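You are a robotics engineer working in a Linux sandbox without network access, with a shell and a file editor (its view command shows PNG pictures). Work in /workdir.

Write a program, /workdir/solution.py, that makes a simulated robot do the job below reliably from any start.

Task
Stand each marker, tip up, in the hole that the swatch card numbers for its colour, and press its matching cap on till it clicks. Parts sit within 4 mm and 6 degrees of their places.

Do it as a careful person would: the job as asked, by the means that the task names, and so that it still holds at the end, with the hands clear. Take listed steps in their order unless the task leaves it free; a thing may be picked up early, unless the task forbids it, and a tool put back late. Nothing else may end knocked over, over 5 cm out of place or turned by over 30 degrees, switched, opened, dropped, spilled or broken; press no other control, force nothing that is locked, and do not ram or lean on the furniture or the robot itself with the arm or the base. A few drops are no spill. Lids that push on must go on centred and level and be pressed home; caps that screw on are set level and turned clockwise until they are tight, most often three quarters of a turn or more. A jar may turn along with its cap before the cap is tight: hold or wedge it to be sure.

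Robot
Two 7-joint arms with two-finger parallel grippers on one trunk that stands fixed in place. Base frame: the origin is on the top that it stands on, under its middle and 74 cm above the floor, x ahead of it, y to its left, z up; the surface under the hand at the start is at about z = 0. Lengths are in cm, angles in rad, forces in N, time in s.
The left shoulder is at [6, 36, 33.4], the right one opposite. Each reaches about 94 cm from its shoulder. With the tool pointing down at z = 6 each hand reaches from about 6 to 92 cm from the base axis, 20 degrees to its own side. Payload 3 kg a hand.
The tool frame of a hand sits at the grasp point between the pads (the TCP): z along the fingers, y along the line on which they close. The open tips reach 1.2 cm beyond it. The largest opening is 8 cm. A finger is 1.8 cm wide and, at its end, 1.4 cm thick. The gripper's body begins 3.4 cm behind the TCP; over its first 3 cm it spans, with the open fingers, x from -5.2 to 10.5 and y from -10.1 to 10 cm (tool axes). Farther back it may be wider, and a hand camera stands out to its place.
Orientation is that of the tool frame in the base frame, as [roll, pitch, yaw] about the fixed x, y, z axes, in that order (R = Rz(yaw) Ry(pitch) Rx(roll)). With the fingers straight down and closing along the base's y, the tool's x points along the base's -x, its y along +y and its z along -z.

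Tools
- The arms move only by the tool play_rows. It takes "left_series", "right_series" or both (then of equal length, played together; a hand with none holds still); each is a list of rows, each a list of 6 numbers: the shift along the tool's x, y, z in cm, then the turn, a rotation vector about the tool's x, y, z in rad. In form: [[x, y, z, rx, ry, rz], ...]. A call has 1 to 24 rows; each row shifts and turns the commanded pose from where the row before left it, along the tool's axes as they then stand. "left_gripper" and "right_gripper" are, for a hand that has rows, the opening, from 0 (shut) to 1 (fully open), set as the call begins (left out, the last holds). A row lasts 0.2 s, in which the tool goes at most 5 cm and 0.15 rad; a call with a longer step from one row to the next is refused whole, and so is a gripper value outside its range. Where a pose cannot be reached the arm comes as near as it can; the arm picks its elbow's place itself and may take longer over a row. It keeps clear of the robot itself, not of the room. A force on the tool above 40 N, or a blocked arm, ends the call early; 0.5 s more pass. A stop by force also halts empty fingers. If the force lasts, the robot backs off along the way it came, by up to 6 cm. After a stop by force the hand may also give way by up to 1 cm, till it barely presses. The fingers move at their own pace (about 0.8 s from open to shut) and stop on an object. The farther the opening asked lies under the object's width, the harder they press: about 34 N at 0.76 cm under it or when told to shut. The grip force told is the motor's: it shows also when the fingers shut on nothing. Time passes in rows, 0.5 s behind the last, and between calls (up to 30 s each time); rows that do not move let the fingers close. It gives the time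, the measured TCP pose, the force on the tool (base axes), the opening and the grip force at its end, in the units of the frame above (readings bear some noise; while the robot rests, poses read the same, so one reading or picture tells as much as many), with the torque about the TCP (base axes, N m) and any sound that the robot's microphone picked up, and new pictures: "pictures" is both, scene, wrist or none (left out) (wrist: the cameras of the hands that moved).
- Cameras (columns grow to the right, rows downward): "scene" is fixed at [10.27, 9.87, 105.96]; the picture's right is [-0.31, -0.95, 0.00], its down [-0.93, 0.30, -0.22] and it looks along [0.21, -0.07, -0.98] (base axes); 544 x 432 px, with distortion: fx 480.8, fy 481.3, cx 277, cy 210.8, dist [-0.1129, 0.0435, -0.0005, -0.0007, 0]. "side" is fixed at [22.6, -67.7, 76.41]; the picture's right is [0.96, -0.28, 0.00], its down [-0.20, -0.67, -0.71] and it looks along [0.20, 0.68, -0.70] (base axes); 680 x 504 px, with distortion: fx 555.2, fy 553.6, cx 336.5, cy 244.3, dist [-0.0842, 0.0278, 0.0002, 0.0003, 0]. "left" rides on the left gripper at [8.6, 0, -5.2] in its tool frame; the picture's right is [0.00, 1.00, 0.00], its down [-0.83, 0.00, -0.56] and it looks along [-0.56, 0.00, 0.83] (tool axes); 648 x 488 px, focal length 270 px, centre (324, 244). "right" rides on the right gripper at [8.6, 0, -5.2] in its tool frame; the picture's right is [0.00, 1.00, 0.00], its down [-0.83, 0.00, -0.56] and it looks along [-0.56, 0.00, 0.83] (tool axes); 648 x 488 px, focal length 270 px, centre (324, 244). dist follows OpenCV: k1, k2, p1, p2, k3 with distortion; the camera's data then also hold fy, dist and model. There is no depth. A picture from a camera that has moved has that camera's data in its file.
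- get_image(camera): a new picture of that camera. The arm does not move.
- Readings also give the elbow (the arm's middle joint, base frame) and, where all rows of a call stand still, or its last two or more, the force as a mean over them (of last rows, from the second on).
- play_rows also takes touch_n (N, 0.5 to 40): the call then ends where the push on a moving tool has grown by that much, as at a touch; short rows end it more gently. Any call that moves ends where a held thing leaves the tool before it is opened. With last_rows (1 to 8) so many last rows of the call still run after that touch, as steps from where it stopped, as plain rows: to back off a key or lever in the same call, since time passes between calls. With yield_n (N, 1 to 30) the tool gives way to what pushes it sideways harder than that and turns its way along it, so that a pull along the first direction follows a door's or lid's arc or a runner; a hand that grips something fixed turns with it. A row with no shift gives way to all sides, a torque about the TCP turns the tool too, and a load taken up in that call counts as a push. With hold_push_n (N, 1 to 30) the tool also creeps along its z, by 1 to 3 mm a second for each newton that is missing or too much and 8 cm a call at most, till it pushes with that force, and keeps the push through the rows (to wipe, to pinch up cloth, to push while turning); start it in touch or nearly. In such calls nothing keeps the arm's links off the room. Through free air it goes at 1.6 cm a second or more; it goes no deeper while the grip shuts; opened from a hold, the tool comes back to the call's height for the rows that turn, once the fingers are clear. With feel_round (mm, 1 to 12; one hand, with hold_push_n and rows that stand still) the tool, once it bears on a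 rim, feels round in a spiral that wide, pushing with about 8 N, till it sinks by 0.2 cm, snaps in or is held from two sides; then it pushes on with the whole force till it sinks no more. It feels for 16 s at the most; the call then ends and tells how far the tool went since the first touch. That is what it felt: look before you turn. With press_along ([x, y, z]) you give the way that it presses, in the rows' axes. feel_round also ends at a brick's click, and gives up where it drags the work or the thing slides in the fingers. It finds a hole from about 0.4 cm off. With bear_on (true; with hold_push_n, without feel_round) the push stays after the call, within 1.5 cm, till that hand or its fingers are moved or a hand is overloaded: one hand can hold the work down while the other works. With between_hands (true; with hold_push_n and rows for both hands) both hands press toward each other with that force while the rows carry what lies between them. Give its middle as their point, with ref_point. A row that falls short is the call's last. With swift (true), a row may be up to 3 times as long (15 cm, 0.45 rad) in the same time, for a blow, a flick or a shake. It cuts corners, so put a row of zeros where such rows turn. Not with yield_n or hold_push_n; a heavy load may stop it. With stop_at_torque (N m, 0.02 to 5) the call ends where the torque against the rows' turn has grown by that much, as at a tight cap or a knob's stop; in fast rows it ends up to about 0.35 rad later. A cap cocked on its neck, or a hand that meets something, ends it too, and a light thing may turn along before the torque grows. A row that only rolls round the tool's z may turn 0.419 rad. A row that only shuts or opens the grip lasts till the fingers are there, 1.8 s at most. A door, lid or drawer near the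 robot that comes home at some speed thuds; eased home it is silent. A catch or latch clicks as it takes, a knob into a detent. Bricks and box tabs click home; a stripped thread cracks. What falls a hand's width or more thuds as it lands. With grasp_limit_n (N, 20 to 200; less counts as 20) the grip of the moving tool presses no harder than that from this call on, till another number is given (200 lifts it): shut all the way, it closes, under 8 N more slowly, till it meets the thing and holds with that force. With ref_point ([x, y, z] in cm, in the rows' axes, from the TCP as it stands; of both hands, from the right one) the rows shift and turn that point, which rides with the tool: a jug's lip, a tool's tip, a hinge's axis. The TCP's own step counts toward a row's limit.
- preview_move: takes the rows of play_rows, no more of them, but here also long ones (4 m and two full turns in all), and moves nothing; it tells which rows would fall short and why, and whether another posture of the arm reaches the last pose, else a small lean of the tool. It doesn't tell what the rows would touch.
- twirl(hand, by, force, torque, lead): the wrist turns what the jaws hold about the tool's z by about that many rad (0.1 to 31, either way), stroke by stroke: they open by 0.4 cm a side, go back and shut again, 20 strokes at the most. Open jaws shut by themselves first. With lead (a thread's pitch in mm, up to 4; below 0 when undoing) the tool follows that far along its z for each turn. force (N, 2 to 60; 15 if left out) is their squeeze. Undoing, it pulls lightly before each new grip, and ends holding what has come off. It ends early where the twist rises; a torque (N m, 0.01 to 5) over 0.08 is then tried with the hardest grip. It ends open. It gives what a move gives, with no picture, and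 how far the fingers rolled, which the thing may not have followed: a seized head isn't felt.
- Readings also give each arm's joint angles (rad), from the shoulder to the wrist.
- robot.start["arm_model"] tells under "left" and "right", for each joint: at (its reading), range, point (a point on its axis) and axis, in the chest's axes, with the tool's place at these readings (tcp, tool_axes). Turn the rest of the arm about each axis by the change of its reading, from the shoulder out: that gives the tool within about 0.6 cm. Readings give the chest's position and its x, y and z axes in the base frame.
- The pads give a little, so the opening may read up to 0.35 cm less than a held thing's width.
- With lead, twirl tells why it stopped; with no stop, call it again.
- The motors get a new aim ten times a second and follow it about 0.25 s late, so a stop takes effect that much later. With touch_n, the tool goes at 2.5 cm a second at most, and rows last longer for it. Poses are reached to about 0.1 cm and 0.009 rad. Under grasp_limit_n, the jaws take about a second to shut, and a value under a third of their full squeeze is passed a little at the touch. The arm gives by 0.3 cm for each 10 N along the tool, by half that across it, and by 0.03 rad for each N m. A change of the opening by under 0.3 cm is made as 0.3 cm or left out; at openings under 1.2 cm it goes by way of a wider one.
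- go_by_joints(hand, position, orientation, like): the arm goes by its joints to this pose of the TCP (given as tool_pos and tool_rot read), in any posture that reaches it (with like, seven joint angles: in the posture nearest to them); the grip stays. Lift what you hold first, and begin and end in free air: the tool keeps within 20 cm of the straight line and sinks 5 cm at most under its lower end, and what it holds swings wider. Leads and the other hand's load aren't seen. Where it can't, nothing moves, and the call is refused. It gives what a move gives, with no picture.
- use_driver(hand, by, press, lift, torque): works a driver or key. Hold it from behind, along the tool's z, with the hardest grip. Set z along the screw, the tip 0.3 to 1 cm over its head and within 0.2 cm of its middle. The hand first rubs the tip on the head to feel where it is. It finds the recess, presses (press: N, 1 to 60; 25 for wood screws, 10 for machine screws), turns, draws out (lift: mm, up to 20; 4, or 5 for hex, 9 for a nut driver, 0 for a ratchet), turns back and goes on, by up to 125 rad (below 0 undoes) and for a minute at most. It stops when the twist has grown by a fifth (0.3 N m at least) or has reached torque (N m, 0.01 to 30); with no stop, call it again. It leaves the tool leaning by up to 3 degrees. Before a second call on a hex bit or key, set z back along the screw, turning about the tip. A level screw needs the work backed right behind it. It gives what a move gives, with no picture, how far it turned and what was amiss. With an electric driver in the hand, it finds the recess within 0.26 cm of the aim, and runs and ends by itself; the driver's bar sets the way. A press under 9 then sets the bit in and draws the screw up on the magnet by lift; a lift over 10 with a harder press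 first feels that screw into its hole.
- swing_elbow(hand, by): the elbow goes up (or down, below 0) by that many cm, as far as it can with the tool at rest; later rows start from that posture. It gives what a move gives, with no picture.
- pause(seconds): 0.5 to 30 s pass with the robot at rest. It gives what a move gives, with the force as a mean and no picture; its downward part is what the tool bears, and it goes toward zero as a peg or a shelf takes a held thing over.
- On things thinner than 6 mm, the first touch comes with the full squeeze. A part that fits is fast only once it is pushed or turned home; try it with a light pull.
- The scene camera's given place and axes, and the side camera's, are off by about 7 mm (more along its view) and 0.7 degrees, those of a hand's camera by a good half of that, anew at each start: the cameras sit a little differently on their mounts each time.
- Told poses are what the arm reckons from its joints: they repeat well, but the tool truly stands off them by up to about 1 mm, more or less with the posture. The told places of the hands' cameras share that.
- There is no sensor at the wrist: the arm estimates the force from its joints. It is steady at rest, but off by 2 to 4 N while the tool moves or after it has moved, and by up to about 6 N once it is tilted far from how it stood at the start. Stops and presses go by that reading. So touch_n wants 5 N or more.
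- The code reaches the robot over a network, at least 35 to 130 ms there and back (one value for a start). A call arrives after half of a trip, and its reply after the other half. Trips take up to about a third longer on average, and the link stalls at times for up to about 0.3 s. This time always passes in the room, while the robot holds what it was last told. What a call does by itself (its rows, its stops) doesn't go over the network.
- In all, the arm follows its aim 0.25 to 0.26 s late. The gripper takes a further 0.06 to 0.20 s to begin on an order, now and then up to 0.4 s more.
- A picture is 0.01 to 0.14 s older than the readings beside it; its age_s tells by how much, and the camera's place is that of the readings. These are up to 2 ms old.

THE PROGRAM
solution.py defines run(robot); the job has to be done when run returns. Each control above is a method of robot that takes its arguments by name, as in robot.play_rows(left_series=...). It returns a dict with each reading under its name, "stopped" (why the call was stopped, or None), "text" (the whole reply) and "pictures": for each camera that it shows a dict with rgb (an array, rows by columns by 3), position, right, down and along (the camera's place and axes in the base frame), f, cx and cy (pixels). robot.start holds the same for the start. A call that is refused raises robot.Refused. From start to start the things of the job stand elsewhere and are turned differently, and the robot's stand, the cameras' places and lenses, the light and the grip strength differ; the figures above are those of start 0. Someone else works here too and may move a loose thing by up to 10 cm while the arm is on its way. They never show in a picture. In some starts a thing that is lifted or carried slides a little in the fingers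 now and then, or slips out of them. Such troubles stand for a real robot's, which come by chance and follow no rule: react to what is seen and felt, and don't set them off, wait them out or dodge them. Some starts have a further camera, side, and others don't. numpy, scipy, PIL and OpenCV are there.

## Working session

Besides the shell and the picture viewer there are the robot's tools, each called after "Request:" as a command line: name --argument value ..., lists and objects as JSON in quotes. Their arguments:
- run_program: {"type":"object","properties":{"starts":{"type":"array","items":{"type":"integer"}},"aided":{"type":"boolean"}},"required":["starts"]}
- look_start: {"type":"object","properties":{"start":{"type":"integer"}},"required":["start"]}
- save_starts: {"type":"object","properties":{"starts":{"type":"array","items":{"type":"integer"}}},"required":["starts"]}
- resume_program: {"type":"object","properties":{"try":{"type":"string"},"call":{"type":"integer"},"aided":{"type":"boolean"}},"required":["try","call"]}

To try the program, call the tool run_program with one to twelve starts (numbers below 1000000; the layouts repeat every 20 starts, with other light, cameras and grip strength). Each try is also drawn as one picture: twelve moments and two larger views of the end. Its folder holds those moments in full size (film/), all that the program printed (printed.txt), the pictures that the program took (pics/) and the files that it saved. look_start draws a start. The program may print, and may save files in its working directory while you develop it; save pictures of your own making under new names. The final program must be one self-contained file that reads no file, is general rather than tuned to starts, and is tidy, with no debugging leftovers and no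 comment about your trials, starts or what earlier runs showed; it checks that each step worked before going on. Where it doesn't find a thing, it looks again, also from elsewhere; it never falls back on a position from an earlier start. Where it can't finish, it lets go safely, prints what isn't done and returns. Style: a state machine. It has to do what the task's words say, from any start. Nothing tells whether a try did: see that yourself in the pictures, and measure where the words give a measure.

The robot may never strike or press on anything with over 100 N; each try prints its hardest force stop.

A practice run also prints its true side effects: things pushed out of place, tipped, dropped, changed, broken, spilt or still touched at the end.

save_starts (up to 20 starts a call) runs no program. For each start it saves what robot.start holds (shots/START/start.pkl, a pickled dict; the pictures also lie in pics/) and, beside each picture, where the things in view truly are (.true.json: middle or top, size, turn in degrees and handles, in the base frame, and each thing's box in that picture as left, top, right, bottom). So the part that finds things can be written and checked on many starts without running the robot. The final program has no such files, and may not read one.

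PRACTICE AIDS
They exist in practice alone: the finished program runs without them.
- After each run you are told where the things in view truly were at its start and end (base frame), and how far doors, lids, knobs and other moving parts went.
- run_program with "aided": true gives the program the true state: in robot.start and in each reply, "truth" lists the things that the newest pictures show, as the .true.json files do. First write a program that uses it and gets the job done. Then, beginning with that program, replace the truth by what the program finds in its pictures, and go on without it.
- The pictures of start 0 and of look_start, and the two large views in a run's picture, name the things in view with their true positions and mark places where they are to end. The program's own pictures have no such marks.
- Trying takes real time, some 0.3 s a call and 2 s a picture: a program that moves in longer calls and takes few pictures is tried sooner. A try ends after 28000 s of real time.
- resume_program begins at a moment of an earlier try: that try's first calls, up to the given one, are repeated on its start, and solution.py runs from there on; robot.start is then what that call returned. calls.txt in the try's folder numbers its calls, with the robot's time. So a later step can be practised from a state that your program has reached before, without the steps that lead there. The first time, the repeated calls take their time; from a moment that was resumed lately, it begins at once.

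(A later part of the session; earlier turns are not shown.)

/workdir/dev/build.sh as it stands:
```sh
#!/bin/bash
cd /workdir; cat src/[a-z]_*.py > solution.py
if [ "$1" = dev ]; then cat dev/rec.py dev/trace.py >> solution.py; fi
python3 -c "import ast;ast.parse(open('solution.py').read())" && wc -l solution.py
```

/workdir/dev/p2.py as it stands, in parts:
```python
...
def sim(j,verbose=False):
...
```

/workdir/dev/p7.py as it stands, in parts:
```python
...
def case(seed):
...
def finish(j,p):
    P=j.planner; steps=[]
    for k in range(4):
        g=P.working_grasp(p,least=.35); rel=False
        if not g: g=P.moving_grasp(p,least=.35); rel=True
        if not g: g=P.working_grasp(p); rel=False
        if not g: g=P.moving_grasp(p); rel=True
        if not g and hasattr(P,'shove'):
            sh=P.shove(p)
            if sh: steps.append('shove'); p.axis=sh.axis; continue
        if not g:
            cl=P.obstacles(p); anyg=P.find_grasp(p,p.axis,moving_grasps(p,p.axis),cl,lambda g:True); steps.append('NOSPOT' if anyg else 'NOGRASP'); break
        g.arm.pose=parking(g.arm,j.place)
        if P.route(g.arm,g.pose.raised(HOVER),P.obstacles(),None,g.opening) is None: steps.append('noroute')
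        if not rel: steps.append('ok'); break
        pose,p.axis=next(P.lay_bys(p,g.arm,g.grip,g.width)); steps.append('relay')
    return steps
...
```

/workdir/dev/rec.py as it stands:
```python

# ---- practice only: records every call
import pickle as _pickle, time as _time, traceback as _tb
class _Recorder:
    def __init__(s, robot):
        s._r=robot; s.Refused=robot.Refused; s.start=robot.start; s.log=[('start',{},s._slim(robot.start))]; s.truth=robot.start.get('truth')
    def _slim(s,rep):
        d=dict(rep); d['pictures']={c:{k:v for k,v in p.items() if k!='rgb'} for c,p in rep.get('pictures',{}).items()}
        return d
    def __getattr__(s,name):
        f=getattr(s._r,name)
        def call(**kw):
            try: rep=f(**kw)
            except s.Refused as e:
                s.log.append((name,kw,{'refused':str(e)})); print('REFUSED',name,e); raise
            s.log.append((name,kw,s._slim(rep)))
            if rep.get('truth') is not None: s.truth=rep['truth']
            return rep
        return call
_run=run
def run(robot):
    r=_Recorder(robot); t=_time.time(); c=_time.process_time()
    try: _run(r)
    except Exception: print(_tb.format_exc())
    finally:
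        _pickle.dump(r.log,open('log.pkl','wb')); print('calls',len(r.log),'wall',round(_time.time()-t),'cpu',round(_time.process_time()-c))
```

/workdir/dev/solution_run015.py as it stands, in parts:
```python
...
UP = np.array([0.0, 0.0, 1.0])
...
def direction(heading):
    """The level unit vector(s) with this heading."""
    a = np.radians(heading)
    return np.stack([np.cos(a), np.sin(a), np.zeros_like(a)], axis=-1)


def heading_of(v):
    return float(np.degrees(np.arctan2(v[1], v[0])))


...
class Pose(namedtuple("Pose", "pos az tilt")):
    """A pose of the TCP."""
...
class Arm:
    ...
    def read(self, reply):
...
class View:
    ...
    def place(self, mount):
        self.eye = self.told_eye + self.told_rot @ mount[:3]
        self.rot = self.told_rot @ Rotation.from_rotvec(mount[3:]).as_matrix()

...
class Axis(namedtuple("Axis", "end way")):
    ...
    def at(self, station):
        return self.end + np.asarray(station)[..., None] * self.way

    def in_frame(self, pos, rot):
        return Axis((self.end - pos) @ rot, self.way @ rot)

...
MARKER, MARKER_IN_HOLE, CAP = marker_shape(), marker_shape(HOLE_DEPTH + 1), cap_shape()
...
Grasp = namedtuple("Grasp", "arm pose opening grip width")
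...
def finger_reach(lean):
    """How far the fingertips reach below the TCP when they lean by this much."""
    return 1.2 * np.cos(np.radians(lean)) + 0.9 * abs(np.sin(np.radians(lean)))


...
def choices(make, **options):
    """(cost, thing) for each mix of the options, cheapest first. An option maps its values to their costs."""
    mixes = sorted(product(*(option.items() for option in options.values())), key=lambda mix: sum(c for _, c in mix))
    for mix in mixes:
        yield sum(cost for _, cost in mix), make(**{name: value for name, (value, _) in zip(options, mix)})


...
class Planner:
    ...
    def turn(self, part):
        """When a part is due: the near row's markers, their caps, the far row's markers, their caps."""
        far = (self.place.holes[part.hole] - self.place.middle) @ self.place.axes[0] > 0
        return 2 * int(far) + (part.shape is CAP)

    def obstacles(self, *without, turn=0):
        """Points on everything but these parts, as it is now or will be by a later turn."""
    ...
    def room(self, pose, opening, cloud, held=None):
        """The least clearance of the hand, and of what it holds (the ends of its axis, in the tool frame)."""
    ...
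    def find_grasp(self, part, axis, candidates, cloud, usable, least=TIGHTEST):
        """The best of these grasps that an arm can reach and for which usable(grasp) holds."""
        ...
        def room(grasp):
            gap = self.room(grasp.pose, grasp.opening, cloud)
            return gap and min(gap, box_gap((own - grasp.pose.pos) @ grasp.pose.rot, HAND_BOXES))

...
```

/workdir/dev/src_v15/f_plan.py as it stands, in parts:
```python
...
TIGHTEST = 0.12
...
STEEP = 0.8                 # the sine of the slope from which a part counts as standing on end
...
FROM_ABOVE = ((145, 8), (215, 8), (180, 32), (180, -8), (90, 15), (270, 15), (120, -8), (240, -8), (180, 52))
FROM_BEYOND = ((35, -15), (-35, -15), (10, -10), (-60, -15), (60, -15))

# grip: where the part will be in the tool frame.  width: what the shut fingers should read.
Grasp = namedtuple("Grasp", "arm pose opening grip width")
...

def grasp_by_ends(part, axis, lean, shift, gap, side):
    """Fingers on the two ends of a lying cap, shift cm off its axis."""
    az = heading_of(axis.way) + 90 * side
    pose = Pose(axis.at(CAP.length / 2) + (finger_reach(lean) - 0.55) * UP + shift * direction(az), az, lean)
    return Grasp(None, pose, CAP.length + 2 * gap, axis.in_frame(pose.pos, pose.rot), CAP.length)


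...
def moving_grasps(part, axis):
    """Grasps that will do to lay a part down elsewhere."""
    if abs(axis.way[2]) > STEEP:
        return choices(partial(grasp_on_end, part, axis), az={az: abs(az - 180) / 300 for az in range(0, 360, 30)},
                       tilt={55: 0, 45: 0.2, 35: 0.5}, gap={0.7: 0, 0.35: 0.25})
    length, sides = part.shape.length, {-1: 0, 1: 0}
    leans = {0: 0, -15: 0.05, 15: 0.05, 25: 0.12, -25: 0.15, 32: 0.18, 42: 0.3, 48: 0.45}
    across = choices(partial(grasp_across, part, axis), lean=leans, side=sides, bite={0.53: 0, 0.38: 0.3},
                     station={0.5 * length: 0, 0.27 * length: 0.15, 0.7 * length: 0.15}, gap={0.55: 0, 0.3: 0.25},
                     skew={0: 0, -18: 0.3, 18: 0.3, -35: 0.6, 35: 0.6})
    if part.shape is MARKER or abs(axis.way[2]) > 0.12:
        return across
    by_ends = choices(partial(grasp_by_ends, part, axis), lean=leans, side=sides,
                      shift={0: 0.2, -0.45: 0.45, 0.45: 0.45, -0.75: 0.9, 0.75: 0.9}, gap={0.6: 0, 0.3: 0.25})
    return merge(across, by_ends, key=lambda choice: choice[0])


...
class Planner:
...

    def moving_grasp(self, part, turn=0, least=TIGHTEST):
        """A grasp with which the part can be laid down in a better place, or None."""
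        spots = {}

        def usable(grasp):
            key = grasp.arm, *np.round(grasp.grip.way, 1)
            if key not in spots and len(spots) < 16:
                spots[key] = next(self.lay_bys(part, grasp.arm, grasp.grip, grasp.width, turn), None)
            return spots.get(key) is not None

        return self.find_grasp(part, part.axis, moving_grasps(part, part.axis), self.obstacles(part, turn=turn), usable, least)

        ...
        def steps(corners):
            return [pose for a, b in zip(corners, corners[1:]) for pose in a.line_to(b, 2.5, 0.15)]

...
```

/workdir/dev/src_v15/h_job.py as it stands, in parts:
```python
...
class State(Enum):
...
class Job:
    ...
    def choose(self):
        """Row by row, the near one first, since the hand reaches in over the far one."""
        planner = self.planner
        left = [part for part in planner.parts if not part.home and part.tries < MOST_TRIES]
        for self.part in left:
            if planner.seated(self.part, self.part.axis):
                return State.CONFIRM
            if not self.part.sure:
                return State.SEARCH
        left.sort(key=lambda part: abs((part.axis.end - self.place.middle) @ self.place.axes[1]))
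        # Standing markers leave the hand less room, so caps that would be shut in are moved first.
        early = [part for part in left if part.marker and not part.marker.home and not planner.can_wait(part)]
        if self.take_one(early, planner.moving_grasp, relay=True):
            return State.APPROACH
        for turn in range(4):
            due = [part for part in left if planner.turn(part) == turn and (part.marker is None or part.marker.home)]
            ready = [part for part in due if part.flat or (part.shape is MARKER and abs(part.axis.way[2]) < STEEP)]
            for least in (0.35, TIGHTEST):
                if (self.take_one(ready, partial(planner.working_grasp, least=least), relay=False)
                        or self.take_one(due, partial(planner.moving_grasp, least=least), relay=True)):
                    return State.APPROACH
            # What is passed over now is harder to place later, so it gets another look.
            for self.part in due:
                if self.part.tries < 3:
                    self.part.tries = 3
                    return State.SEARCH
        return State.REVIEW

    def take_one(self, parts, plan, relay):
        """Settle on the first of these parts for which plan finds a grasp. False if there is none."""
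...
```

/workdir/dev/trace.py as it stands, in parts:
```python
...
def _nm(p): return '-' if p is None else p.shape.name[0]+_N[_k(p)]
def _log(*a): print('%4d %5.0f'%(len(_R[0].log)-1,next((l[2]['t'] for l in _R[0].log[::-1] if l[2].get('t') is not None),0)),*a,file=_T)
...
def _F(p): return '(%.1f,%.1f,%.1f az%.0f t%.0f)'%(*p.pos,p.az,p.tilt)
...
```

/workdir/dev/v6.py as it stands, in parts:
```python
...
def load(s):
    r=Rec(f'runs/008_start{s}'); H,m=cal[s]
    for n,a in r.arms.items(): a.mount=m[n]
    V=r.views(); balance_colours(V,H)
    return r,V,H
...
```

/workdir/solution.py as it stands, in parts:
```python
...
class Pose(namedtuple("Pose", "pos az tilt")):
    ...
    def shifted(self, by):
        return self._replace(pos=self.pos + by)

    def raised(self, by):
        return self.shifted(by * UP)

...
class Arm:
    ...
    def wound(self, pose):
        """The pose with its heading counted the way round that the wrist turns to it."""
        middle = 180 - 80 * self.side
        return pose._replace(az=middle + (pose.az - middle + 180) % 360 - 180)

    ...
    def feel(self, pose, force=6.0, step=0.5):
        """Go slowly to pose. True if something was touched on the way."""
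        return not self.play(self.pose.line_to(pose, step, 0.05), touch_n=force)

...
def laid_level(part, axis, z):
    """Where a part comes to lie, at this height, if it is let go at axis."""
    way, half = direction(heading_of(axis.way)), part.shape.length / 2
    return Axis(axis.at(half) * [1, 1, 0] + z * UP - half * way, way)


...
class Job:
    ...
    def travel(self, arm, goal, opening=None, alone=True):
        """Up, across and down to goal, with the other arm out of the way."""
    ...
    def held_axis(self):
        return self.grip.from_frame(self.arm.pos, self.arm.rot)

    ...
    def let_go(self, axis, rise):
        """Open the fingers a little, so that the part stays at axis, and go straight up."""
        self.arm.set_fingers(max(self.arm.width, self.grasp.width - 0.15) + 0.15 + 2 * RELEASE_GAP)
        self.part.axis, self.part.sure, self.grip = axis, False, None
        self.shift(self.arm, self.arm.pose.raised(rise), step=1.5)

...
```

```bash
cd /workdir && export OMP_NUM_THREADS=1 && cat > dev/p8.py <<'EOF'
exec(open('/workdir/dev/p7.py').read().split("\nif __name__")[0])
def by_ends2(part, axis, lean, shift, gap, side, skew):
    az = heading_of(axis.way) + 90 * side + skew; s=np.radians(skew)
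    pose = Pose(axis.at(CAP.length / 2) + (finger_reach(lean) - 0.55) * UP + shift * direction(az), az, lean)
    return Grasp(None, pose, CAP.length*np.cos(s)+1.4*abs(np.sin(s)) + 2 * gap, axis.in_frame(pose.pos, pose.rot), CAP.length)
def overlap(g):
    # how deep the pads reach onto each end face
    out=[]
    for st in (0,CAP.length):
        c=g.grip.at(st); dx=max(abs(c[0])-0.9,0); dz=max(c[2]-1.2,0); d=np.hypot(dx,dz) if dx or dz else -min(0.9-abs(c[0]),1.2-c[2]); out.append(0.7-d)
    return min(out)
leans={0:0,-15:.05,15:.05,25:.12,-25:.15,32:.18,42:.3,48:.45,55:.5}
def famA(p,a): return ((c,g) for c,g in choices(partial(by_ends2,p,a),lean=leans,side={-1:0,1:0},gap={.3:0},skew={0:0,-10:.1,10:.1,-20:.3,20:.3,-30:.5,30:.5},shift={x:abs(x)/2 for x in np.arange(-1.75,1.8,.25)}) if overlap(g)>0.35)
def famB(p,a): return choices(partial(grasp_across,p,a),lean=leans,side={-1:0,1:0},bite={.38:0},gap={.3:0},station={x:abs(x-2.3)/5 for x in (-.3,.4,1.2,2.3,3.4,4.2,4.9)},skew={0:0,-18:.3,18:.3,-35:.6,35:.6,-50:1,50:1})
for seed in map(int,sys.argv[1:]):
    s,j,p,c,w=case(seed); P=j.planner; W=j.place; cl=P.obstacles(p); out=[]
    for fam in (famA,famB):
        g=P.find_grasp(p,p.axis,fam(p,p.axis),cl,lambda g:True)
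        out.append('-' if not g else '%s az%.0f t%.0f skew%.0f st%.1f ov%.2f room%.2f'%(g.arm.name[0],g.pose.az,g.pose.tilt,np.degrees(np.arcsin(abs(g.grip.way[1]))),-g.grip.end@g.grip.way,overlap(g),P.room(g.pose,g.opening,cl)))
    print(seed,'turn',P.turn(p),(c-W.middle)[:2].round(1),'h%.0f'%heading_of(w),out,flush=True)
EOF
(python3 dev/p8.py $(grep NOGRASP dev/p7a.txt | cut -d' ' -f1) > dev/p8a.txt 2>&1 & python3 dev/p8.py $(grep NOGRASP dev/p7b.txt | cut -d' ' -f1) > dev/p8b.txt 2>&1; wait); cat dev/p8a.txt dev/p8b.txt
```

```text
2 turn 3 [ 3.3 14.3] h68 ['-', 'l az103 t-25 skew0 st0.4 ov-2.67 room0.23']
5 turn 1 [ 3.2 15.7] h85 ['-', 'r az300 t32 skew0 st-0.3 ov-3.15 room0.18']
18 turn 3 [6.3 1. ] h57 ['l az-13 t-25 skew70 st2.6 ov0.40 room0.36', 'r az382 t-25 skew0 st4.9 ov-2.90 room0.77']
20 turn 3 [  3.4 -14.3] h109 ['-', 'r az271 t-25 skew0 st4.2 ov-2.67 room0.43']
23 turn 1 [-1.2 11. ] h172 ['-', '-']
25 turn 3 [ -6.7 -10.9] h-3 ['-', 'l az-3 t15 skew0 st-0.3 ov-3.02 room0.52']
33 turn 3 [  3.1 -15.1] h90 ['-', 'r az270 t-25 skew0 st4.9 ov-3.30 room0.41']
39 turn 1 [ 5.  17.8] h44 ['-', '-']
40 turn 1 [6.2 1.2] h119 ['r az359 t-15 skew60 st2.2 ov0.47 room0.60', 'r az349 t-15 skew0 st0.4 ov-2.32 room0.62']
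42 turn 1 [-4.2 24.7] h-91 ['-', '-']
44 turn 3 [5.6 6.1] h78 ['l az-12 t-25 skew90 st2.3 ov0.42 room0.41', '-']
48 turn 3 [ 5.8 -6.4] h108 ['r az368 t-25 skew80 st2.1 ov0.48 room0.42', '-']
50 turn 1 [ 5.3 -5.3] h98 ['r az368 t-15 skew90 st2.3 ov0.37 room0.57', '-']
55 turn 1 [12.7 11.3] h-106 ['l az154 t25 skew80 st2.2 ov0.40 room0.22', 'l az92 t0 skew0 st-0.3 ov-3.30 room0.49']
59 turn 1 [ 4.9 18.2] h34 ['-', '-']
63 turn 1 [ 5.5 -0.3] h80 ['r az360 t-15 skew80 st2.5 ov0.47 room0.60', '-']
66 turn 1 [ 5.5 18.5] h37 ['r az317 t0 skew80 st2.4 ov0.45 room0.13', 'l az19 t25 skew0 st4.9 ov-3.30 room0.15']
67 turn 3 [ 5.3 -4.9] h96 ['r az366 t-25 skew90 st2.3 ov0.42 room0.51', '-']
68 turn 3 [5.9 6.5] h71 ['l az-9 t-25 skew80 st2.5 ov0.48 room0.34', '-']
70 turn 3 [ 5.7 -0.2] h76 ['r az356 t-25 skew80 st2.5 ov0.48 room0.42', '-']
82 turn 1 [ 3.8 11.6] h165 ['l az265 t32 skew80 st2.5 ov0.36 room0.15', 'l az183 t32 skew0 st-0.3 ov-2.85 room0.20']
88 turn 3 [  3.6 -15.9] h75 ['r az355 t-15 skew80 st2.5 ov0.47 room0.60', '-']
94 turn 3 [  2.  -12.6] h-157 ['r az273 t-25 skew70 st2.3 ov0.50 room0.19', 'r az253 t-25 skew0 st2.3 ov-0.94 room0.13']
97 turn 1 [-2.2 13.1] h12 ['-', 'l az210 t42 skew0 st4.9 ov-2.83 room0.20']
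98 turn 1 [5.4 2.5] h98 ['l az-2 t-15 skew80 st2.1 ov0.47 room0.50', '-']
105 turn 1 [5.1 5.3] h90 ['l az-0 t-15 skew90 st2.3 ov0.37 room0.16', '-']
107 turn 1 [  5.6 -23.2] h150 ['-', 'r az330 t15 skew0 st-0.3 ov-3.39 room0.23']
115 turn 1 [ -5.3 -21.4] h-119 ['-', '-']
116 turn 3 [5.1 4.7] h89 ['l az179 t48 skew90 st2.3 ov0.35 room0.14', '-']
118 turn 1 [18.1 -3.2] h-44 ['r az206 t0 skew70 st2.3 ov0.81 room0.14', 'r az171 t0 skew0 st-0.3 ov-3.30 room0.71']
120 turn 1 [ 9.6 -0.3] h-164 ['-', 'l az178 t25 skew0 st4.9 ov-3.30 room0.34']
122 turn 1 [-4.8 15.8] h-73 ['-', '-']
124 turn 1 [ 6. -5.] h112 ['r az372 t-15 skew80 st2.1 ov0.47 room0.45', '-']
126 turn 3 [  3.4 -17.3] h100 ['r az180 t25 skew80 st2.1 ov0.48 room0.57', '-']
127 turn 3 [ 3.  15.4] h89 ['-', 'l az89 t-25 skew0 st-0.3 ov-3.30 room0.17']
128 turn 1 [ 3.6 24.3] h103 ['-', '-']
136 turn 3 [  3.9 -15.4] h68 ['r az168 t15 skew80 st2.5 ov0.47 room0.46', 'l az68 t25 skew0 st4.9 ov-3.30 room0.58']
158 turn 1 [12.8 25.1] h125 ['l az45 t15 skew80 st2.4 ov0.51 room0.16', 'l az125 t15 skew0 st0.4 ov-2.32 room0.49']
162 turn 3 [ 5.7 -1.3] h105 ['r az365 t-25 skew80 st2.1 ov0.48 room0.54', '-']
177 turn 3 [ 2.9 11.7] h-166 ['l az94 t-25 skew80 st2.1 ov0.48 room0.19', 'l az212 t32 skew0 st-0.3 ov-2.85 room0.28']
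182 turn 3 [5.9 9.2] h90 ['l az0 t-25 skew90 st2.3 ov0.54 room0.52', 'l az55 t-25 skew0 st4.9 ov-2.90 room0.33']
186 turn 1 [ 3.1 23.4] h93 ['-', '-']
187 turn 3 [ 5.1 -3. ] h90 ['l az-0 t-25 skew90 st2.3 ov0.42 room0.38', '-']
192 turn 1 [  3.  -20.7] h89 ['-', '-']
194 turn 1 [ 3.9 23.1] h111 ['-', '-']
196 turn 1 [5.9 5.1] h111 ['-', '-']
199 turn 1 [ 4.8 25.8] h89 ['-', '-']
```

```bash
cd /workdir && export OMP_NUM_THREADS=1 && python3 - <<'EOF'
def sub(f,a,b):
    s=open(f).read(); assert s.count(a)==1,(f,a,s.count(a)); open(f,'w').write(s.replace(a,b))
f='src/f_plan.py'
sub(f,'''def grasp_by_ends(part, axis, lean, shift, gap, side):
    """Fingers on the two ends of a lying cap, shift cm off its axis."""
    az = heading_of(axis.way) + 90 * side
    pose = Pose(axis.at(CAP.length / 2) + (finger_reach(lean) - 0.55) * UP + shift * direction(az), az, lean)
    return Grasp(None, pose, CAP.length + 2 * gap, axis.in_frame(pose.pos, pose.rot), CAP.length)
''','''def grasp_by_ends(axis, lean, shift, gap, side, skew=0.0):
    """Fingers on the two ends of a lying cap, shift cm off its middle."""
    az = heading_of(axis.way) + 90 * side + skew
    pose = Pose(axis.at(CAP.length / 2) + (finger_reach(lean) - 0.55) * UP + shift * direction(az), az, lean)
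    span = np.abs(direction(skew)) @ [CAP.length, 2 * CAP.radius, 0]
    return Grasp(None, pose, span + 2 * gap, axis.in_frame(pose.pos, pose.rot), CAP.length)


def end_cover(grasp):
    """How far the pads reach onto the end of a cap that they cover less."""
    ends = grasp.grip.at(np.array([0, CAP.length]))
    return CAP.radius - np.linalg.norm(np.maximum(np.abs(ends[:, ::2]) - [0.9, 1.2], 0), axis=1).max()
''')
sub(f,'''    length, sides = part.shape.length, {-1: 0, 1: 0}
    leans = {0: 0, -15: 0.05, 15: 0.05, 25: 0.12, -25: 0.15, 32: 0.18, 42: 0.3, 48: 0.45}
    across = choices(partial(grasp_across, part, axis), lean=leans, side=sides, bite={0.53: 0, 0.38: 0.3},
''','''    length = part.shape.length
    across = choices(partial(grasp_across, part, axis), lean=LEANS, side=SIDES, bite={0.53: 0, 0.38: 0.3},
''')
sub(f,'''    by_ends = choices(partial(grasp_by_ends, part, axis), lean=leans, side=sides,
                      shift={0: 0.2, -0.45: 0.45, 0.45: 0.45, -0.75: 0.9, 0.75: 0.9}, gap={0.6: 0, 0.3: 0.25})
    return merge(across, by_ends, key=lambda choice: choice[0])
''','''    by_ends = choices(partial(grasp_by_ends, axis), lean=LEANS, side=SIDES,
                      shift={0: 0.2, -0.45: 0.45, 0.45: 0.45, -0.75: 0.9, 0.75: 0.9}, gap={0.6: 0, 0.3: 0.25})
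    return merge(across, by_ends, key=lambda choice: choice[0])


def awkward_grasps(part, axis):
    """Pinches of a part's very end, or of a cap's rims, for one that has rolled against something."""
    length = part.shape.length
    stations = {0.6: 0.2, 0.85 * length: 0.2} | ({0.0: 0.6, length: 0.6} if part.shape is CAP else {})
    at_end = choices(partial(grasp_across, part, axis, bite=0.42, gap=0.3), lean=LEANS, side=SIDES, station=stations,
                     skew={0: 0, -18: 0.3, 18: 0.3, -35: 0.8, 35: 0.8})
    if part.shape is MARKER or abs(axis.way[2]) > 0.12:
        return at_end if abs(axis.way[2]) < STEEP else ()
    by_rims = choices(partial(grasp_by_ends, axis, gap=0.3), lean=LEANS, side=SIDES,
                      shift={shift: abs(shift) / 2 for shift in np.arange(-1.5, 1.6, 0.125)},
                      skew={skew: abs(skew) / 50 for skew in range(-30, 31, 10)})
    return merge(at_end, (choice for choice in by_rims if end_cover(choice[1]) > 0.35), key=lambda choice: choice[0])
''')
sub(f,'''# grip: where the part will be''','''# How the fingers may lean and face to take a part that is only to be moved, with the cost of each.
LEANS = {0: 0, -15: 0.05, 15: 0.05, 25: 0.12, -25: 0.15, 32: 0.18, 42: 0.3, 48: 0.45}
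SIDES = {-1: 0, 1: 0}

# grip: where the part will be''')
sub(f,'''FROM_BEYOND = ((35, -15), (-35, -15), (10, -10), (-60, -15), (60, -15))

''','''FROM_BEYOND = ((35, -15), (-35, -15), (10, -10), (-60, -15), (60, -15))
''')
sub(f,'def moving_grasp(self, part, turn=0, least=TIGHTEST):','def moving_grasp(self, part, turn=0, least=TIGHTEST, grasps=moving_grasps):')
sub(f,'self.find_grasp(part, part.axis, moving_grasps(part, part.axis), self.obstacles(part, turn=turn), usable, least)','self.find_grasp(part, part.axis, grasps(part, part.axis), self.obstacles(part, turn=turn), usable, least)')
sub('src/h_job.py','''            # What is passed over now''','''            if self.take_one(due, partial(planner.moving_grasp, grasps=awkward_grasps), relay=True):
                return State.APPROACH
            # What is passed over now''')
s=open('dev/p7.py').read()
s=s.replace('''        if not g and hasattr(P,'shove'):
            sh=P.shove(p)
            if sh: steps.append('shove'); p.axis=sh.axis; continue
''','''        if not g:
            g=P.moving_grasp(p,grasps=awkward_grasps)
            if g: steps.append('awk(%s az%.0f t%.0f way%.0f st%.1f cov%.2f room%.2f)'%(g.arm.name[0],g.pose.az,g.pose.tilt,np.degrees(np.arcsin(min(1,abs(g.grip.way[1])))),-g.grip.end@g.grip.way,end_cover(g),P.room(g.pose,g.opening,P.obstacles(p))))
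''').replace("moving_grasps(p,p.axis),cl","chain(moving_grasps(p,p.axis),awkward_grasps(p,p.axis)),cl")
open('dev/p7.py','w').write(s)
EOF
dev/build.sh; (python3 dev/p7.py $(grep NOGRASP dev/p7a.txt | cut -d' ' -f1) > dev/p8a.txt 2>&1 & python3 dev/p7.py $(grep NOGRASP dev/p7b.txt | cut -d' ' -f1) > dev/p8b.txt 2>&1; wait); cat dev/p8a.txt dev/p8b.txt
```

```text
2039 solution.py
2 L 16 green turn 3 J [27. -1.] off [ 3.3 14.3] head 68 ['NOGRASP'] 4s
5 L 13 pink turn 1 J [27. -6.] off [ 3.2 15.7] head 85 ['NOGRASP'] 4s
18 L 17 yellow turn 3 J [32. -6.] off [6.3 1. ] head 57 ['awk(l az-13 t-25 way70 st2.6 cov0.40 room0.36)', 'relay', 'ok'] 3s
20 L 17 green turn 3 J [32. -6.] off [  3.4 -14.3] head 109 ['awk(r az271 t-25 way0 st3.9 cov-2.39 room0.17)', 'relay', 'ok'] 4s
23 L 0 red turn 1 J [32. -1.] off [-1.2 11. ] head 172 ['NOGRASP'] 3s
25 L 10 blue turn 3 J [ 27. -11.] off [ -6.7 -10.9] head -3 ['awk(l az-3 t42 way0 st0.6 cov-1.95 room0.38)', 'noroute', 'relay', 'ok'] 8s
33 L 17 yellow turn 3 J [32. -6.] off [  3.1 -15.1] head 90 ['awk(l az72 t42 way0 st4.6 cov-2.71 room0.16)', 'relay', 'ok'] 4s
39 L 19 orange turn 1 J [32. -6.] off [ 5.  17.8] head 44 ['NOGRASP'] 3s
40 L 11 red turn 1 J [32. -1.] off [6.2 1.2] head 119 ['awk(r az359 t-15 way60 st2.2 cov0.47 room0.60)', 'relay', 'ok'] 2s
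42 L 1 pink turn 1 J [27. -1.] off [-4.2 24.7] head -91 ['NOGRASP'] 3s
44 L 13 teal turn 3 J [27. -6.] off [5.6 6.1] head 78 ['awk(l az-12 t-25 way90 st2.3 cov0.42 room0.41)', 'relay', 'ok'] 3s
48 L 2 yellow turn 3 J [27. -1.] off [ 5.8 -6.4] head 108 ['awk(r az368 t-25 way80 st2.1 cov0.41 room0.54)', 'relay', 'ok'] 3s
50 L 15 pink turn 1 J [27.  4.] off [ 5.3 -5.3] head 98 ['awk(r az368 t-15 way90 st2.3 cov0.37 room0.57)', 'relay', 'ok'] 2s
55 L 19 pink turn 1 J [32. -6.] off [12.7 11.3] head -106 ['awk(l az154 t15 way80 st2.2 cov0.39 room0.26)', 'relay', 'ok'] 2s
59 L 15 orange turn 1 J [27.  4.] off [ 4.9 18.2] head 34 ['NOGRASP'] 4s
63 L 9 orange turn 1 J [27. -1.] off [ 5.5 -0.3] head 80 ['awk(r az360 t-15 way80 st2.5 cov0.59 room0.59)', 'relay', 'ok'] 3s
66 L 18 violet turn 1 J [27. -1.] off [ 5.5 18.5] head 37 ['awk(r az317 t0 way80 st2.4 cov0.45 room0.13)', 'relay', 'ok'] 2s
67 L 15 yellow turn 3 J [27.  4.] off [ 5.3 -4.9] head 96 ['awk(r az366 t-25 way90 st2.3 cov0.42 room0.51)', 'relay', 'ok'] 3s
68 L 9 yellow turn 3 J [27. -1.] off [5.9 6.5] head 71 ['awk(l az-9 t-25 way80 st2.5 cov0.48 room0.34)', 'relay', 'ok'] 3s
70 L 12 yellow turn 3 J [32.  4.] off [ 5.7 -0.2] head 76 ['awk(r az356 t-25 way80 st2.5 cov0.41 room0.50)', 'relay', 'ok'] 3s
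82 L 14 violet turn 1 J [27. -1.] off [ 3.8 11.6] head 165 ['awk(l az265 t32 way80 st2.5 cov0.36 room0.15)', 'relay', 'ok'] 2s
88 L 10 blue turn 3 J [ 27. -11.] off [  3.6 -15.9] head 75 ['awk(r az355 t-15 way80 st2.5 cov0.47 room0.60)', 'relay', 'ok'] 2s
94 L 0 blue turn 3 J [32. -1.] off [  2.  -12.6] head -157 ['awk(r az273 t-25 way70 st2.3 cov0.39 room0.30)', 'relay', 'ok'] 3s
97 L 2 red turn 1 J [27. -1.] off [-2.2 13.1] head 12 ['NOGRASP'] 5s
98 L 6 violet turn 1 J [27. -1.] off [5.4 2.5] head 98 ['awk(l az-2 t-15 way80 st2.1 cov0.47 room0.50)', 'relay', 'ok'] 2s
0.68 25
105 L 5 red turn 1 J [27.  4.] off [5.1 5.3] head 90 ['awk(l az-0 t-15 way90 st2.3 cov0.37 room0.16)', 'relay', 'ok'] 3s
107 L 2 red turn 1 J [27. -1.] off [  5.6 -23.2] head 150 ['NOGRASP'] 3s
115 L 12 red turn 1 J [32.  4.] off [ -5.3 -21.4] head -119 ['NOGRASP'] 3s
116 L 4 blue turn 3 J [27. -1.] off [5.1 4.7] head 89 ['awk(l az179 t48 way90 st2.3 cov0.35 room0.14)', 'relay', 'ok'] 3s
118 L 7 violet turn 1 J [ 32. -11.] off [18.1 -3.2] head -44 ['awk(r az206 t0 way70 st2.3 cov0.70 room0.14)', 'relay', 'ok'] 3s
120 L 6 pink turn 1 J [27. -1.] off [ 9.6 -0.3] head -164 ['awk(l az161 t25 way0 st4.6 cov-3.01 room0.18)', 'relay', 'ok'] 2s
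122 L 17 pink turn 1 J [32. -6.] off [-4.8 15.8] head -73 ['NOGRASP'] 3s
124 L 17 pink turn 1 J [32. -6.] off [ 6. -5.] head 112 ['awk(r az372 t-15 way80 st2.1 cov0.47 room0.45)', 'relay', 'ok'] 2s
126 L 6 teal turn 3 J [27. -1.] off [  3.4 -17.3] head 100 ['awk(r az180 t25 way80 st2.1 cov0.48 room0.57)', 'relay', 'ok'] 2s
127 L 10 teal turn 3 J [ 27. -11.] off [ 3.  15.4] head 89 ['awk(r az287 t42 way0 st-0.0 cov-2.71 room0.19)', 'relay', 'ok'] 2s
128 L 14 red turn 1 J [27. -1.] off [ 3.6 24.3] head 103 ['NOGRASP'] 3s
136 L 19 blue turn 3 J [32. -6.] off [  3.9 -15.4] head 68 ['awk(l az68 t32 way0 st4.6 cov-2.89 room0.51)', 'relay', 'ok'] 4s
158 L 8 violet turn 1 J [27. -1.] off [12.8 25.1] head 125 ['awk(l az107 t-15 way0 st-0.0 cov-3.09 room0.69)', 'relay', 'ok'] 4s
162 L 10 teal turn 3 J [ 27. -11.] off [ 5.7 -1.3] head 105 ['awk(r az365 t-25 way80 st2.1 cov0.48 room0.54)', 'relay', 'ok'] 3s
177 L 13 yellow turn 3 J [27. -6.] off [ 2.9 11.7] head -166 ['awk(l az94 t-25 way80 st2.1 cov0.48 room0.19)', 'relay', 'ok'] 3s
182 L 15 blue turn 3 J [27.  4.] off [5.9 9.2] head 90 ['awk(l az0 t-25 way90 st2.3 cov0.49 room0.60)', 'relay', 'ok'] 2s
186 L 0 orange turn 1 J [32. -1.] off [ 3.1 23.4] head 93 ['NOGRASP'] 3s
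187 L 11 green turn 3 J [32. -1.] off [ 5.1 -3. ] head 90 ['awk(l az-0 t-25 way90 st2.3 cov0.42 room0.38)', 'relay', 'ok'] 3s
192 L 16 red turn 1 J [27. -1.] off [  3.  -20.7] head 89 ['NOGRASP'] 4s
194 L 18 pink turn 1 J [27. -1.] off [ 3.9 23.1] head 111 ['NOGRASP'] 3s
196 L 5 violet turn 1 J [27.  4.] off [5.9 5.1] head 111 ['NOGRASP'] 3s
199 L 8 red turn 1 J [27. -1.] off [ 4.8 25.8] head 89 ['NOGRASP'] 3s
0.5909090909090909 22
```

```bash
cd /workdir && export OMP_NUM_THREADS=1 && cat > dev/p9.py <<'EOF'
exec(open('/workdir/dev/p7.py').read().split("\nif __name__")[0])
for seed in map(int,sys.argv[1:]):
    s,j,p,c,w=case(seed); t=time.time(); out,left=sim(j)
    print(seed,p.name,(c-j.place.middle)[:2].round(1),'%.0fs'%(time.time()-t),' '.join(o for o in ' '.join(out).split(';') if p.name[:2] in o or 'N' in o or 'S(' in o)[-260:],'LEFT' if left else 'DONE',[l[:2] for l in left],flush=True)
EOF
(timeout 560 python3 dev/p9.py 5 23 39 42 59 97 107 > dev/p8a.txt 2>&1 & timeout 560 python3 dev/p9.py 115 122 128 186 192 194 196 199 > dev/p8b.txt 2>&1; wait); cat dev/p8a.txt dev/p8b.txt
```

```text
5 pink [ 3.2 15.7] 29s [or] S(pink) [te] [pi 0.12] [ye] [bl] [gr] DONE []
23 red [-1.2 11. ] 41s S(red) mblu r t33 s10.7 r0.39 az360 r3.00 LEFT [('red', 'cap')]
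39 orange [ 5.  17.8] 12s S(orange) mblu r t33 s10.7 r0.39 az360 r3.00 DONE []
42 pink [-4.2 24.7] 85s [re] [vi 0.19] S(pink) mblu r t33 s10.7 r0.39 az360 r3.00 LEFT [('pink', 'cap')]
59 orange [ 4.9 18.2] 27s [bl] S(orange) mblu r t33 s10.7 r0.39 az360 r3.00 DONE []
97 red [-2.2 13.1] 14s [re 0.16] mblu r t33 s10.7 r0.39 az360 r3.00 DONE []
107 red [  5.6 -23.2] 21s S(red) mblu r t33 s10.7 r0.39 az360 r3.00  [re] [ye] [te] [bl] [gr] DONE []
115 red [ -5.3 -21.4] 20s [gr 0.13] [vi] [pi] S(red) mtea l t33 s10.7 r0.37 az0 r1.46  [re] [te] [ye] DONE []
122 pink [-4.8 15.8] 30s S(pink) mblu r t33 s10.7 r0.39 az360 r3.00  NR(pi l 36,2,17,0,-57>27,10,9,-3,15) NR(pi l 27,10,6,-3,15>43,2,7,73,-16) [pi 0.28] [bl] [te] [ye] DONE []
128 red [ 3.6 24.3] 22s S(red) mblu r t33 s10.7 r0.39 az360 r3.00  [re 0.17] mtea l t33 s10.7 r0.39 az0 r1.46 DONE []
186 orange [ 3.1 23.4] 22s  [re] S(orange) mblu r t33 s10.7 r0.39 az360 r3.00  [te] [or] [gr] [te] [ye] DONE []
192 red [  3.  -20.7] 18s [or] S(red) mblu r t33 s10.7 r0.35 az360 r3.00  [re 0.21] cblu l t32 s3.3 r0.39 az0 r1.29 DONE []
194 pink [ 3.9 23.1] 37s [bl] [or] S(pink) mblu r t33 s10.7 r0.39 az360 r3.00  [te] NR(pi l 40,46,36,110,0>31,23,9,1,25) [pi] [ye] [te] [gr] DONE []
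196 violet [5.9 5.1] 44s [pi] S(violet) mblu r t33 s10.7 r0.39 az360 r3.00 LEFT [('violet', 'cap')]
199 red [ 4.8 25.8] 20s [te] S(red) mblu r t33 s10.7 r0.39 az360 r3.00  [re] [ye] DONE []
```

Request:
save_starts --starts '[90]'

```text
shots/90: start.pkl, pics/000_scene.true.json, pics/000_right.true.json, pics/000_left.true.json, pics/000_side.true.json
```

```bash
cd /workdir && cat > dev/wedge.py <<'EOF'

# ---- practice only: hard cases of my own making
_W_={}
def _setup(s):
    if not _W_:
        key=abs(s.robot.start['right_tool_pos'][1]*1000+s.robot.start['left_tool_pos'][0]*37000)
        g=np.random.default_rng(int(key)); P=s.planner
        near=[c for c in s.caps if P.turn(c)==1]; far=[c for c in s.caps if P.turn(c)==3]; g.shuffle(near); g.shuffle(far)
        off=np.allclose(s.robot.start['left_tool_pos'],_SKIP_,atol=0.02)
        _W_.update(g=g,wedge=set() if off else {near[0],far[0]},pinch=set() if off else {near[1],near[2],far[1],far[2],far[3]},late=None if off else near[3],now=None)
        turn=P.turn; P.turn=lambda p:3 if p is _W_['late'] else turn(p)
        _log('    SETUP',[_nm(c) for c in _W_['wedge']],[_nm(c) for c in _W_['pinch']],_nm(_W_['late']))
    return _W_
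_choose=Job.choose
def _ch2(s):
    W=_setup(s); r=_choose(s); P=s.planner; c=s.part; g=W['g']; W['now']=None
    if r is not State.APPROACH or c.shape is not CAP or not c.marker.home or not c.flat: return r
    if c in W['wedge']:
        lean=-25 if P.turn(c)==3 else -15
        t=P.find_grasp(c,c.axis,[(0,grasp_by_ends(c.axis,lean,1.25,0.3,side)) for side in (1,-1)],P.obstacles(c),lambda t:True)
        if t: W['now']=c; s.grasp,s.arm,s.relay=t,t.arm,True; _log('    WEDGE',_nm(c),_F(t.pose))
        else:
            t=P.moving_grasp(c)
            if t and c.tries<2: s.grasp,s.arm,s.relay=t,t.arm,True
    elif c in W['pinch']:
        W['pinch'].discard(c); rims=g.random()<0.6
        def fam(p,a):
            L=[t for _,t in awkward_grasps(p,a) if (0.35<end_cover(t)<0.45 if rims else abs(t.grip.way[1])<0.6 and abs(-t.grip.end@t.grip.way-2.3)>1.9)]
            return [(0,L[i]) for i in g.permutation(len(L))]
        t=P.moving_grasp(c,grasps=fam)
        if t: s.grasp,s.arm,s.relay=t,t.arm,True; _log('    PINCH',_nm(c),_F(t.pose),'way %.0f st %.1f cover %.2f'%(np.degrees(np.arcsin(min(1,abs(t.grip.way[1])))),-t.grip.end@t.grip.way,end_cover(t)))
    return r
Job.choose=_ch2
_lay=Job.lay_down
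def _lay2(s):
    W=_W_; c=s.part
    if W['now'] is not c: return _lay(s)
    W['now']=None; W['wedge'].discard(c); place=s.place
    xy=np.array([place.block[1,0]+0.62+1.25,place.middle@place.axes[1]+s.arm.side*W['g'].uniform(0,6)])@place.axes
    pose=s.arm.wound(Pose(xy+(place.mat_z+0.7+finger_reach(s.grasp.pose.tilt)-0.55)*UP,heading_of(place.axes[0]),s.grasp.pose.tilt))
    s.travel(s.arm,pose.raised(4).shifted(1.0*place.axes[0])); s.shift(s.arm,pose.raised(0.4).shifted(1.0*place.axes[0]),step=1.0); s.arm.feel(pose.raised(0.2),step=0.2); s.arm.feel(s.arm.pose.raised(-0.2),step=0.2)
    s.let_go(laid_level(c,s.held_axis(),place.mat_z+0.7),5); _log('    WEDGED',_nm(c),c.axis.at(2.3)-place.middle); return State.SEARCH
Job.lay_down=_lay2
EOF
dev/build.sh dev && python3 - <<'EOF'
import pickle
s=pickle.load(open('/workdir/shots/90/start.pkl','rb'))
open('/workdir/solution.py','a').write('\n_SKIP_=%r\n'%list(s['left_tool_pos'])+open('/workdir/dev/wedge.py').read())
EOF
python3 -c "import ast;ast.parse(open('/workdir/solution.py').read())"; grep -n "^_SKIP_" solution.py
```

```text
2116 solution.py
2118:_SKIP_=[56.19, 15.41, 27.02]
```

Request:
run_program --starts '[90,83,86,97]' --aided true

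```text
start 90: the program ran to its end; ended at 952 s after 565 calls; force stops 0; side effects: none; picture: runs/017_start90/film.png
truly, at the start (base frame, cm): broad marker middle [26.6, 9.5, 2.5], turned 90.0 degrees; broad marker middle [26.6, -26.0, 2.5], turned 90.0 degrees; broad marker middle [26.6, -35.0, 2.5], turned 90.0 degrees; broad marker middle [26.6, 18.5, 2.5], turned 90.0 degrees; broad marker middle [26.6, -30.5, 2.5], turned 90.0 degrees; broad marker middle [26.6, 5.0, 2.5], turned 90.0 degrees; broad marker middle [26.6, -39.5, 2.5], turned 90.0 degrees; broad marker middle [26.6, 14.0, 2.5], turned 90.0 degrees; marker cap middle [42.7, -39.6, 1.8], turned 67.0 degrees; marker cap middle [30.3, 22.7, 1.8], turned -14.0 degrees; marker cap middle [42.0, 10.6, 1.8], turned 64.0 degrees; marker cap middle [42.2, -34.0, 1.8], turned 126.0 degrees; marker cap middle [37.0, -8.2, 1.8], turned 7.0 degrees; marker cap middle [42.4, 5.1, 1.8], turned -92.0 degrees; marker cap middle [41.4, -19.5, 1.8], turned -58.0 degrees; marker cap middle [42.1, -15.3, 1.8], turned -49.0 degrees
truly, at the end (base frame, cm): broad marker middle [29.6, -3.3, 8.9], turned -90.0 degrees; broad marker middle [29.7, -8.1, 8.9], turned -90.0 degrees; broad marker middle [29.6, -12.9, 8.9], turned -29.0 degrees; broad marker middle [29.7, -17.7, 8.9], turned -43.0 degrees; broad marker middle [24.7, -3.3, 8.9], turned -90.0 degrees; broad marker middle [24.7, -8.1, 8.9], turned -90.0 degrees; broad marker middle [24.7, -12.9, 8.9], turned -90.0 degrees; broad marker middle [24.7, -17.7, 8.9], turned -90.0 degrees; marker cap middle [29.6, -3.3, 14.8], turned 14.0 degrees; marker cap middle [29.7, -8.1, 14.8], turned -17.0 degrees; marker cap middle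 [29.6, -12.9, 14.8], turned 15.0 degrees; marker cap middle [29.7, -17.7, 14.8], turned 15.0 degrees; marker cap middle [24.7, -3.3, 14.8], turned 15.0 degrees; marker cap middle [24.7, -8.1, 14.8], turned 14.0 degrees; marker cap middle [24.7, -12.9, 14.8], turned 15.0 degrees; marker cap middle [24.7, -17.7, 14.8], turned 15.0 degrees
REFUSED go_by_joints it found no way there; nothing moved
calls 566 wall 1560 cpu 75

start 83: the program ran to its end; ended at 1250 s after 695 calls; force stops 0; side effects: none; picture: runs/017_start83/film.png
truly, at the start (base frame, cm): broad marker middle [31.6, 24.5, 2.5], turned 90.0 degrees; broad marker middle [31.6, -11.0, 2.5], turned 90.0 degrees; broad marker middle [31.6, -20.0, 2.5], turned 90.0 degrees; broad marker middle [31.6, 33.5, 2.5], turned 90.0 degrees; broad marker middle [31.6, -15.5, 2.5], turned 90.0 degrees; broad marker middle [31.6, 20.0, 2.5], turned 90.0 degrees; broad marker middle [31.6, -24.5, 2.5], turned 90.0 degrees; broad marker middle [31.6, 29.0, 2.5], turned 90.0 degrees; marker cap middle [46.4, 2.2, 1.8], turned 30.0 degrees; marker cap middle [41.8, 31.2, 1.8], turned 11.0 degrees; marker cap middle [49.5, 37.9, 1.8], turned 156.0 degrees; marker cap middle [51.4, -20.2, 1.8], turned 160.0 degrees; marker cap middle [39.2, 5.9, 1.8], turned 25.0 degrees; marker cap middle [35.5, 41.8, 0.7], turned -105.0 degrees; marker cap middle [46.9, 5.2, 1.8], turned -89.0 degrees; marker cap middle [47.4, -16.1, 1.8], turned -37.0 degrees
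truly, at the end (base frame, cm): broad marker middle [34.7, 11.7, 8.9], turned -90.0 degrees; broad marker middle [34.6, 7.0, 8.9], turned -90.0 degrees; broad marker middle [34.8, 2.2, 8.9], turned -90.0 degrees; broad marker middle [34.7, -2.7, 8.9], turned -90.0 degrees; broad marker middle [29.7, 11.7, 8.9], turned -90.0 degrees; broad marker middle [29.7, 6.9, 8.9], turned -90.0 degrees; broad marker middle [29.7, 2.1, 8.9], turned -90.0 degrees; broad marker middle [29.6, -2.7, 8.9], turned -89.0 degrees; marker cap middle [34.7, 11.7, 14.8], turned 165.0 degrees; marker cap middle [34.6, 7.0, 14.8], turned 41.0 degrees; marker cap middle [34.8, 2.2, 14.8], turned 16.0 degrees; marker cap middle [34.7, -2.7, 14.8], turned 25.0 degrees; marker cap middle [29.7, 11.7, 14.8], turned 88.0 degrees; marker cap middle [29.7, 6.9, 14.8], turned 140.0 degrees; marker cap middle [29.7, 2.1, 14.8], turned 24.0 degrees; marker cap middle [29.6, -2.7, 14.8], turned -15.0 degrees
calls 696 wall 1977 cpu 87

start 86: the program ran to its end; ended at 1287 s after 734 calls; force stops 0; side effects: none; picture: runs/017_start86/film.png
truly, at the start (base frame, cm): broad marker middle [26.6, 19.5, 2.5], turned 90.0 degrees; broad marker middle [26.6, -16.0, 2.5], turned 90.0 degrees; broad marker middle [26.6, -25.0, 2.5], turned 90.0 degrees; broad marker middle [26.6, 28.5, 2.5], turned 90.0 degrees; broad marker middle [26.6, -20.5, 2.5], turned 90.0 degrees; broad marker middle [26.6, 15.0, 2.5], turned 90.0 degrees; broad marker middle [26.6, -29.5, 2.5], turned 90.0 degrees; broad marker middle [26.6, 24.0, 2.5], turned 90.0 degrees; marker cap middle [44.9, -31.3, 1.8], turned 39.0 degrees; marker cap middle [45.7, 32.8, 1.8], turned 74.0 degrees; marker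 cap middle [37.7, -2.1, 1.8], turned 99.0 degrees; marker cap middle [39.6, -23.9, 1.8], turned 66.0 degrees; marker cap middle [35.9, 31.3, 1.8], turned 140.0 degrees; marker cap middle [44.7, 29.5, 1.8], turned 6.0 degrees; marker cap middle [41.7, 1.8, 1.8], turned 142.0 degrees; marker cap middle [44.7, -10.1, 1.8], turned -167.0 degrees
truly, at the end (base frame, cm): broad marker middle [29.6, 6.7, 8.9], turned -90.0 degrees; broad marker middle [29.7, 1.8, 8.9], turned -90.0 degrees; broad marker middle [29.7, -3.0, 8.9], turned -90.0 degrees; broad marker middle [29.6, -7.8, 8.9], turned -90.0 degrees; broad marker middle [24.6, 6.7, 8.9], turned -90.0 degrees; broad marker middle [24.7, 1.9, 8.9], turned -90.0 degrees; broad marker middle [24.6, -3.0, 8.9], turned -90.0 degrees; broad marker middle [24.7, -7.7, 8.9], turned -90.0 degrees; marker cap middle [29.6, 6.7, 14.8], turned 15.0 degrees; marker cap middle [29.7, 1.8, 14.8], turned 56.0 degrees; marker cap middle [29.7, -3.0, 14.8], turned 14.0 degrees; marker cap middle [29.6, -7.8, 14.8], turned -15.0 degrees; marker cap middle [24.6, 6.7, 14.8], turned 75.0 degrees; marker cap middle [24.7, 1.9, 14.8], turned 30.0 degrees; marker cap middle [24.6, -3.0, 14.8], turned 75.0 degrees; marker cap middle [24.7, -7.7, 14.8], turned -45.0 degrees
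calls 735 wall 2144 cpu 106

start 97: the program ran to its end; ended at 1440 s after 828 calls; force stops 1, the hardest at 40 N; side effects: none; picture: runs/017_start97/film.png
truly, at the start (base frame, cm): broad marker middle [31.6, 14.5, 2.5], turned 90.0 degrees; broad marker middle [31.7, -21.0, 2.5], turned 90.0 degrees; broad marker middle [31.7, -30.0, 2.5], turned 90.0 degrees; broad marker middle [31.6, 23.5, 2.5], turned 90.0 degrees; broad marker middle [31.7, -25.5, 2.5], turned 90.0 degrees; broad marker middle [31.6, 10.0, 2.5], turned 90.0 degrees; broad marker middle [31.7, -34.5, 2.5], turned 90.0 degrees; broad marker middle [31.6, 19.0, 2.5], turned 90.0 degrees; marker cap middle [50.4, -25.4, 1.8], turned 20.0 degrees; marker cap middle [45.7, 15.1, 1.8], turned -15.0 degrees; marker cap middle [48.6, 20.6, 1.8], turned 107.0 degrees; marker cap middle [49.3, -30.6, 1.8], turned -52.0 degrees; marker cap middle [33.8, 30.6, 1.3], turned 14.0 degrees; marker cap middle [51.7, 25.5, 1.8], turned -112.0 degrees; marker cap middle [51.4, -7.4, 1.8], turned 26.0 degrees; marker cap middle [47.4, 1.7, 1.8], turned 42.0 degrees
truly, at the end (base frame, cm): broad marker middle [34.5, 1.7, 8.9], turned -90.0 degrees; broad marker middle [34.7, -3.0, 8.9], turned -90.0 degrees; broad marker middle [34.8, -7.9, 8.9], turned -90.0 degrees; broad marker middle [34.7, -12.7, 8.9], turned -90.0 degrees; broad marker middle [29.7, 1.7, 8.9], turned -90.0 degrees; broad marker middle [29.6, -3.1, 8.9], turned -90.0 degrees; broad marker middle [29.6, -7.9, 8.9], turned -90.0 degrees; broad marker middle [29.8, -12.7, 8.9], turned -90.0 degrees; marker cap middle [34.5, 1.7, 14.8], turned 45.0 degrees; marker cap middle [34.7, -3.1, 14.8],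 turned 14.0 degrees; marker cap middle [37.4, -2.7, 1.8], turned 0.0 degrees; marker cap middle [34.7, -12.7, 14.8], turned 45.0 degrees; marker cap middle [29.7, 1.7, 14.8], turned -75.0 degrees; marker cap middle [29.6, -3.1, 14.8], turned -17.0 degrees; marker cap middle [29.6, -7.9, 14.8], turned 55.0 degrees; marker cap middle [29.8, -12.7, 14.8], turned 15.0 degrees
Not done: the cap of hue 108 degrees is not in its place.
calls 829 wall 2215 cpu 147
```

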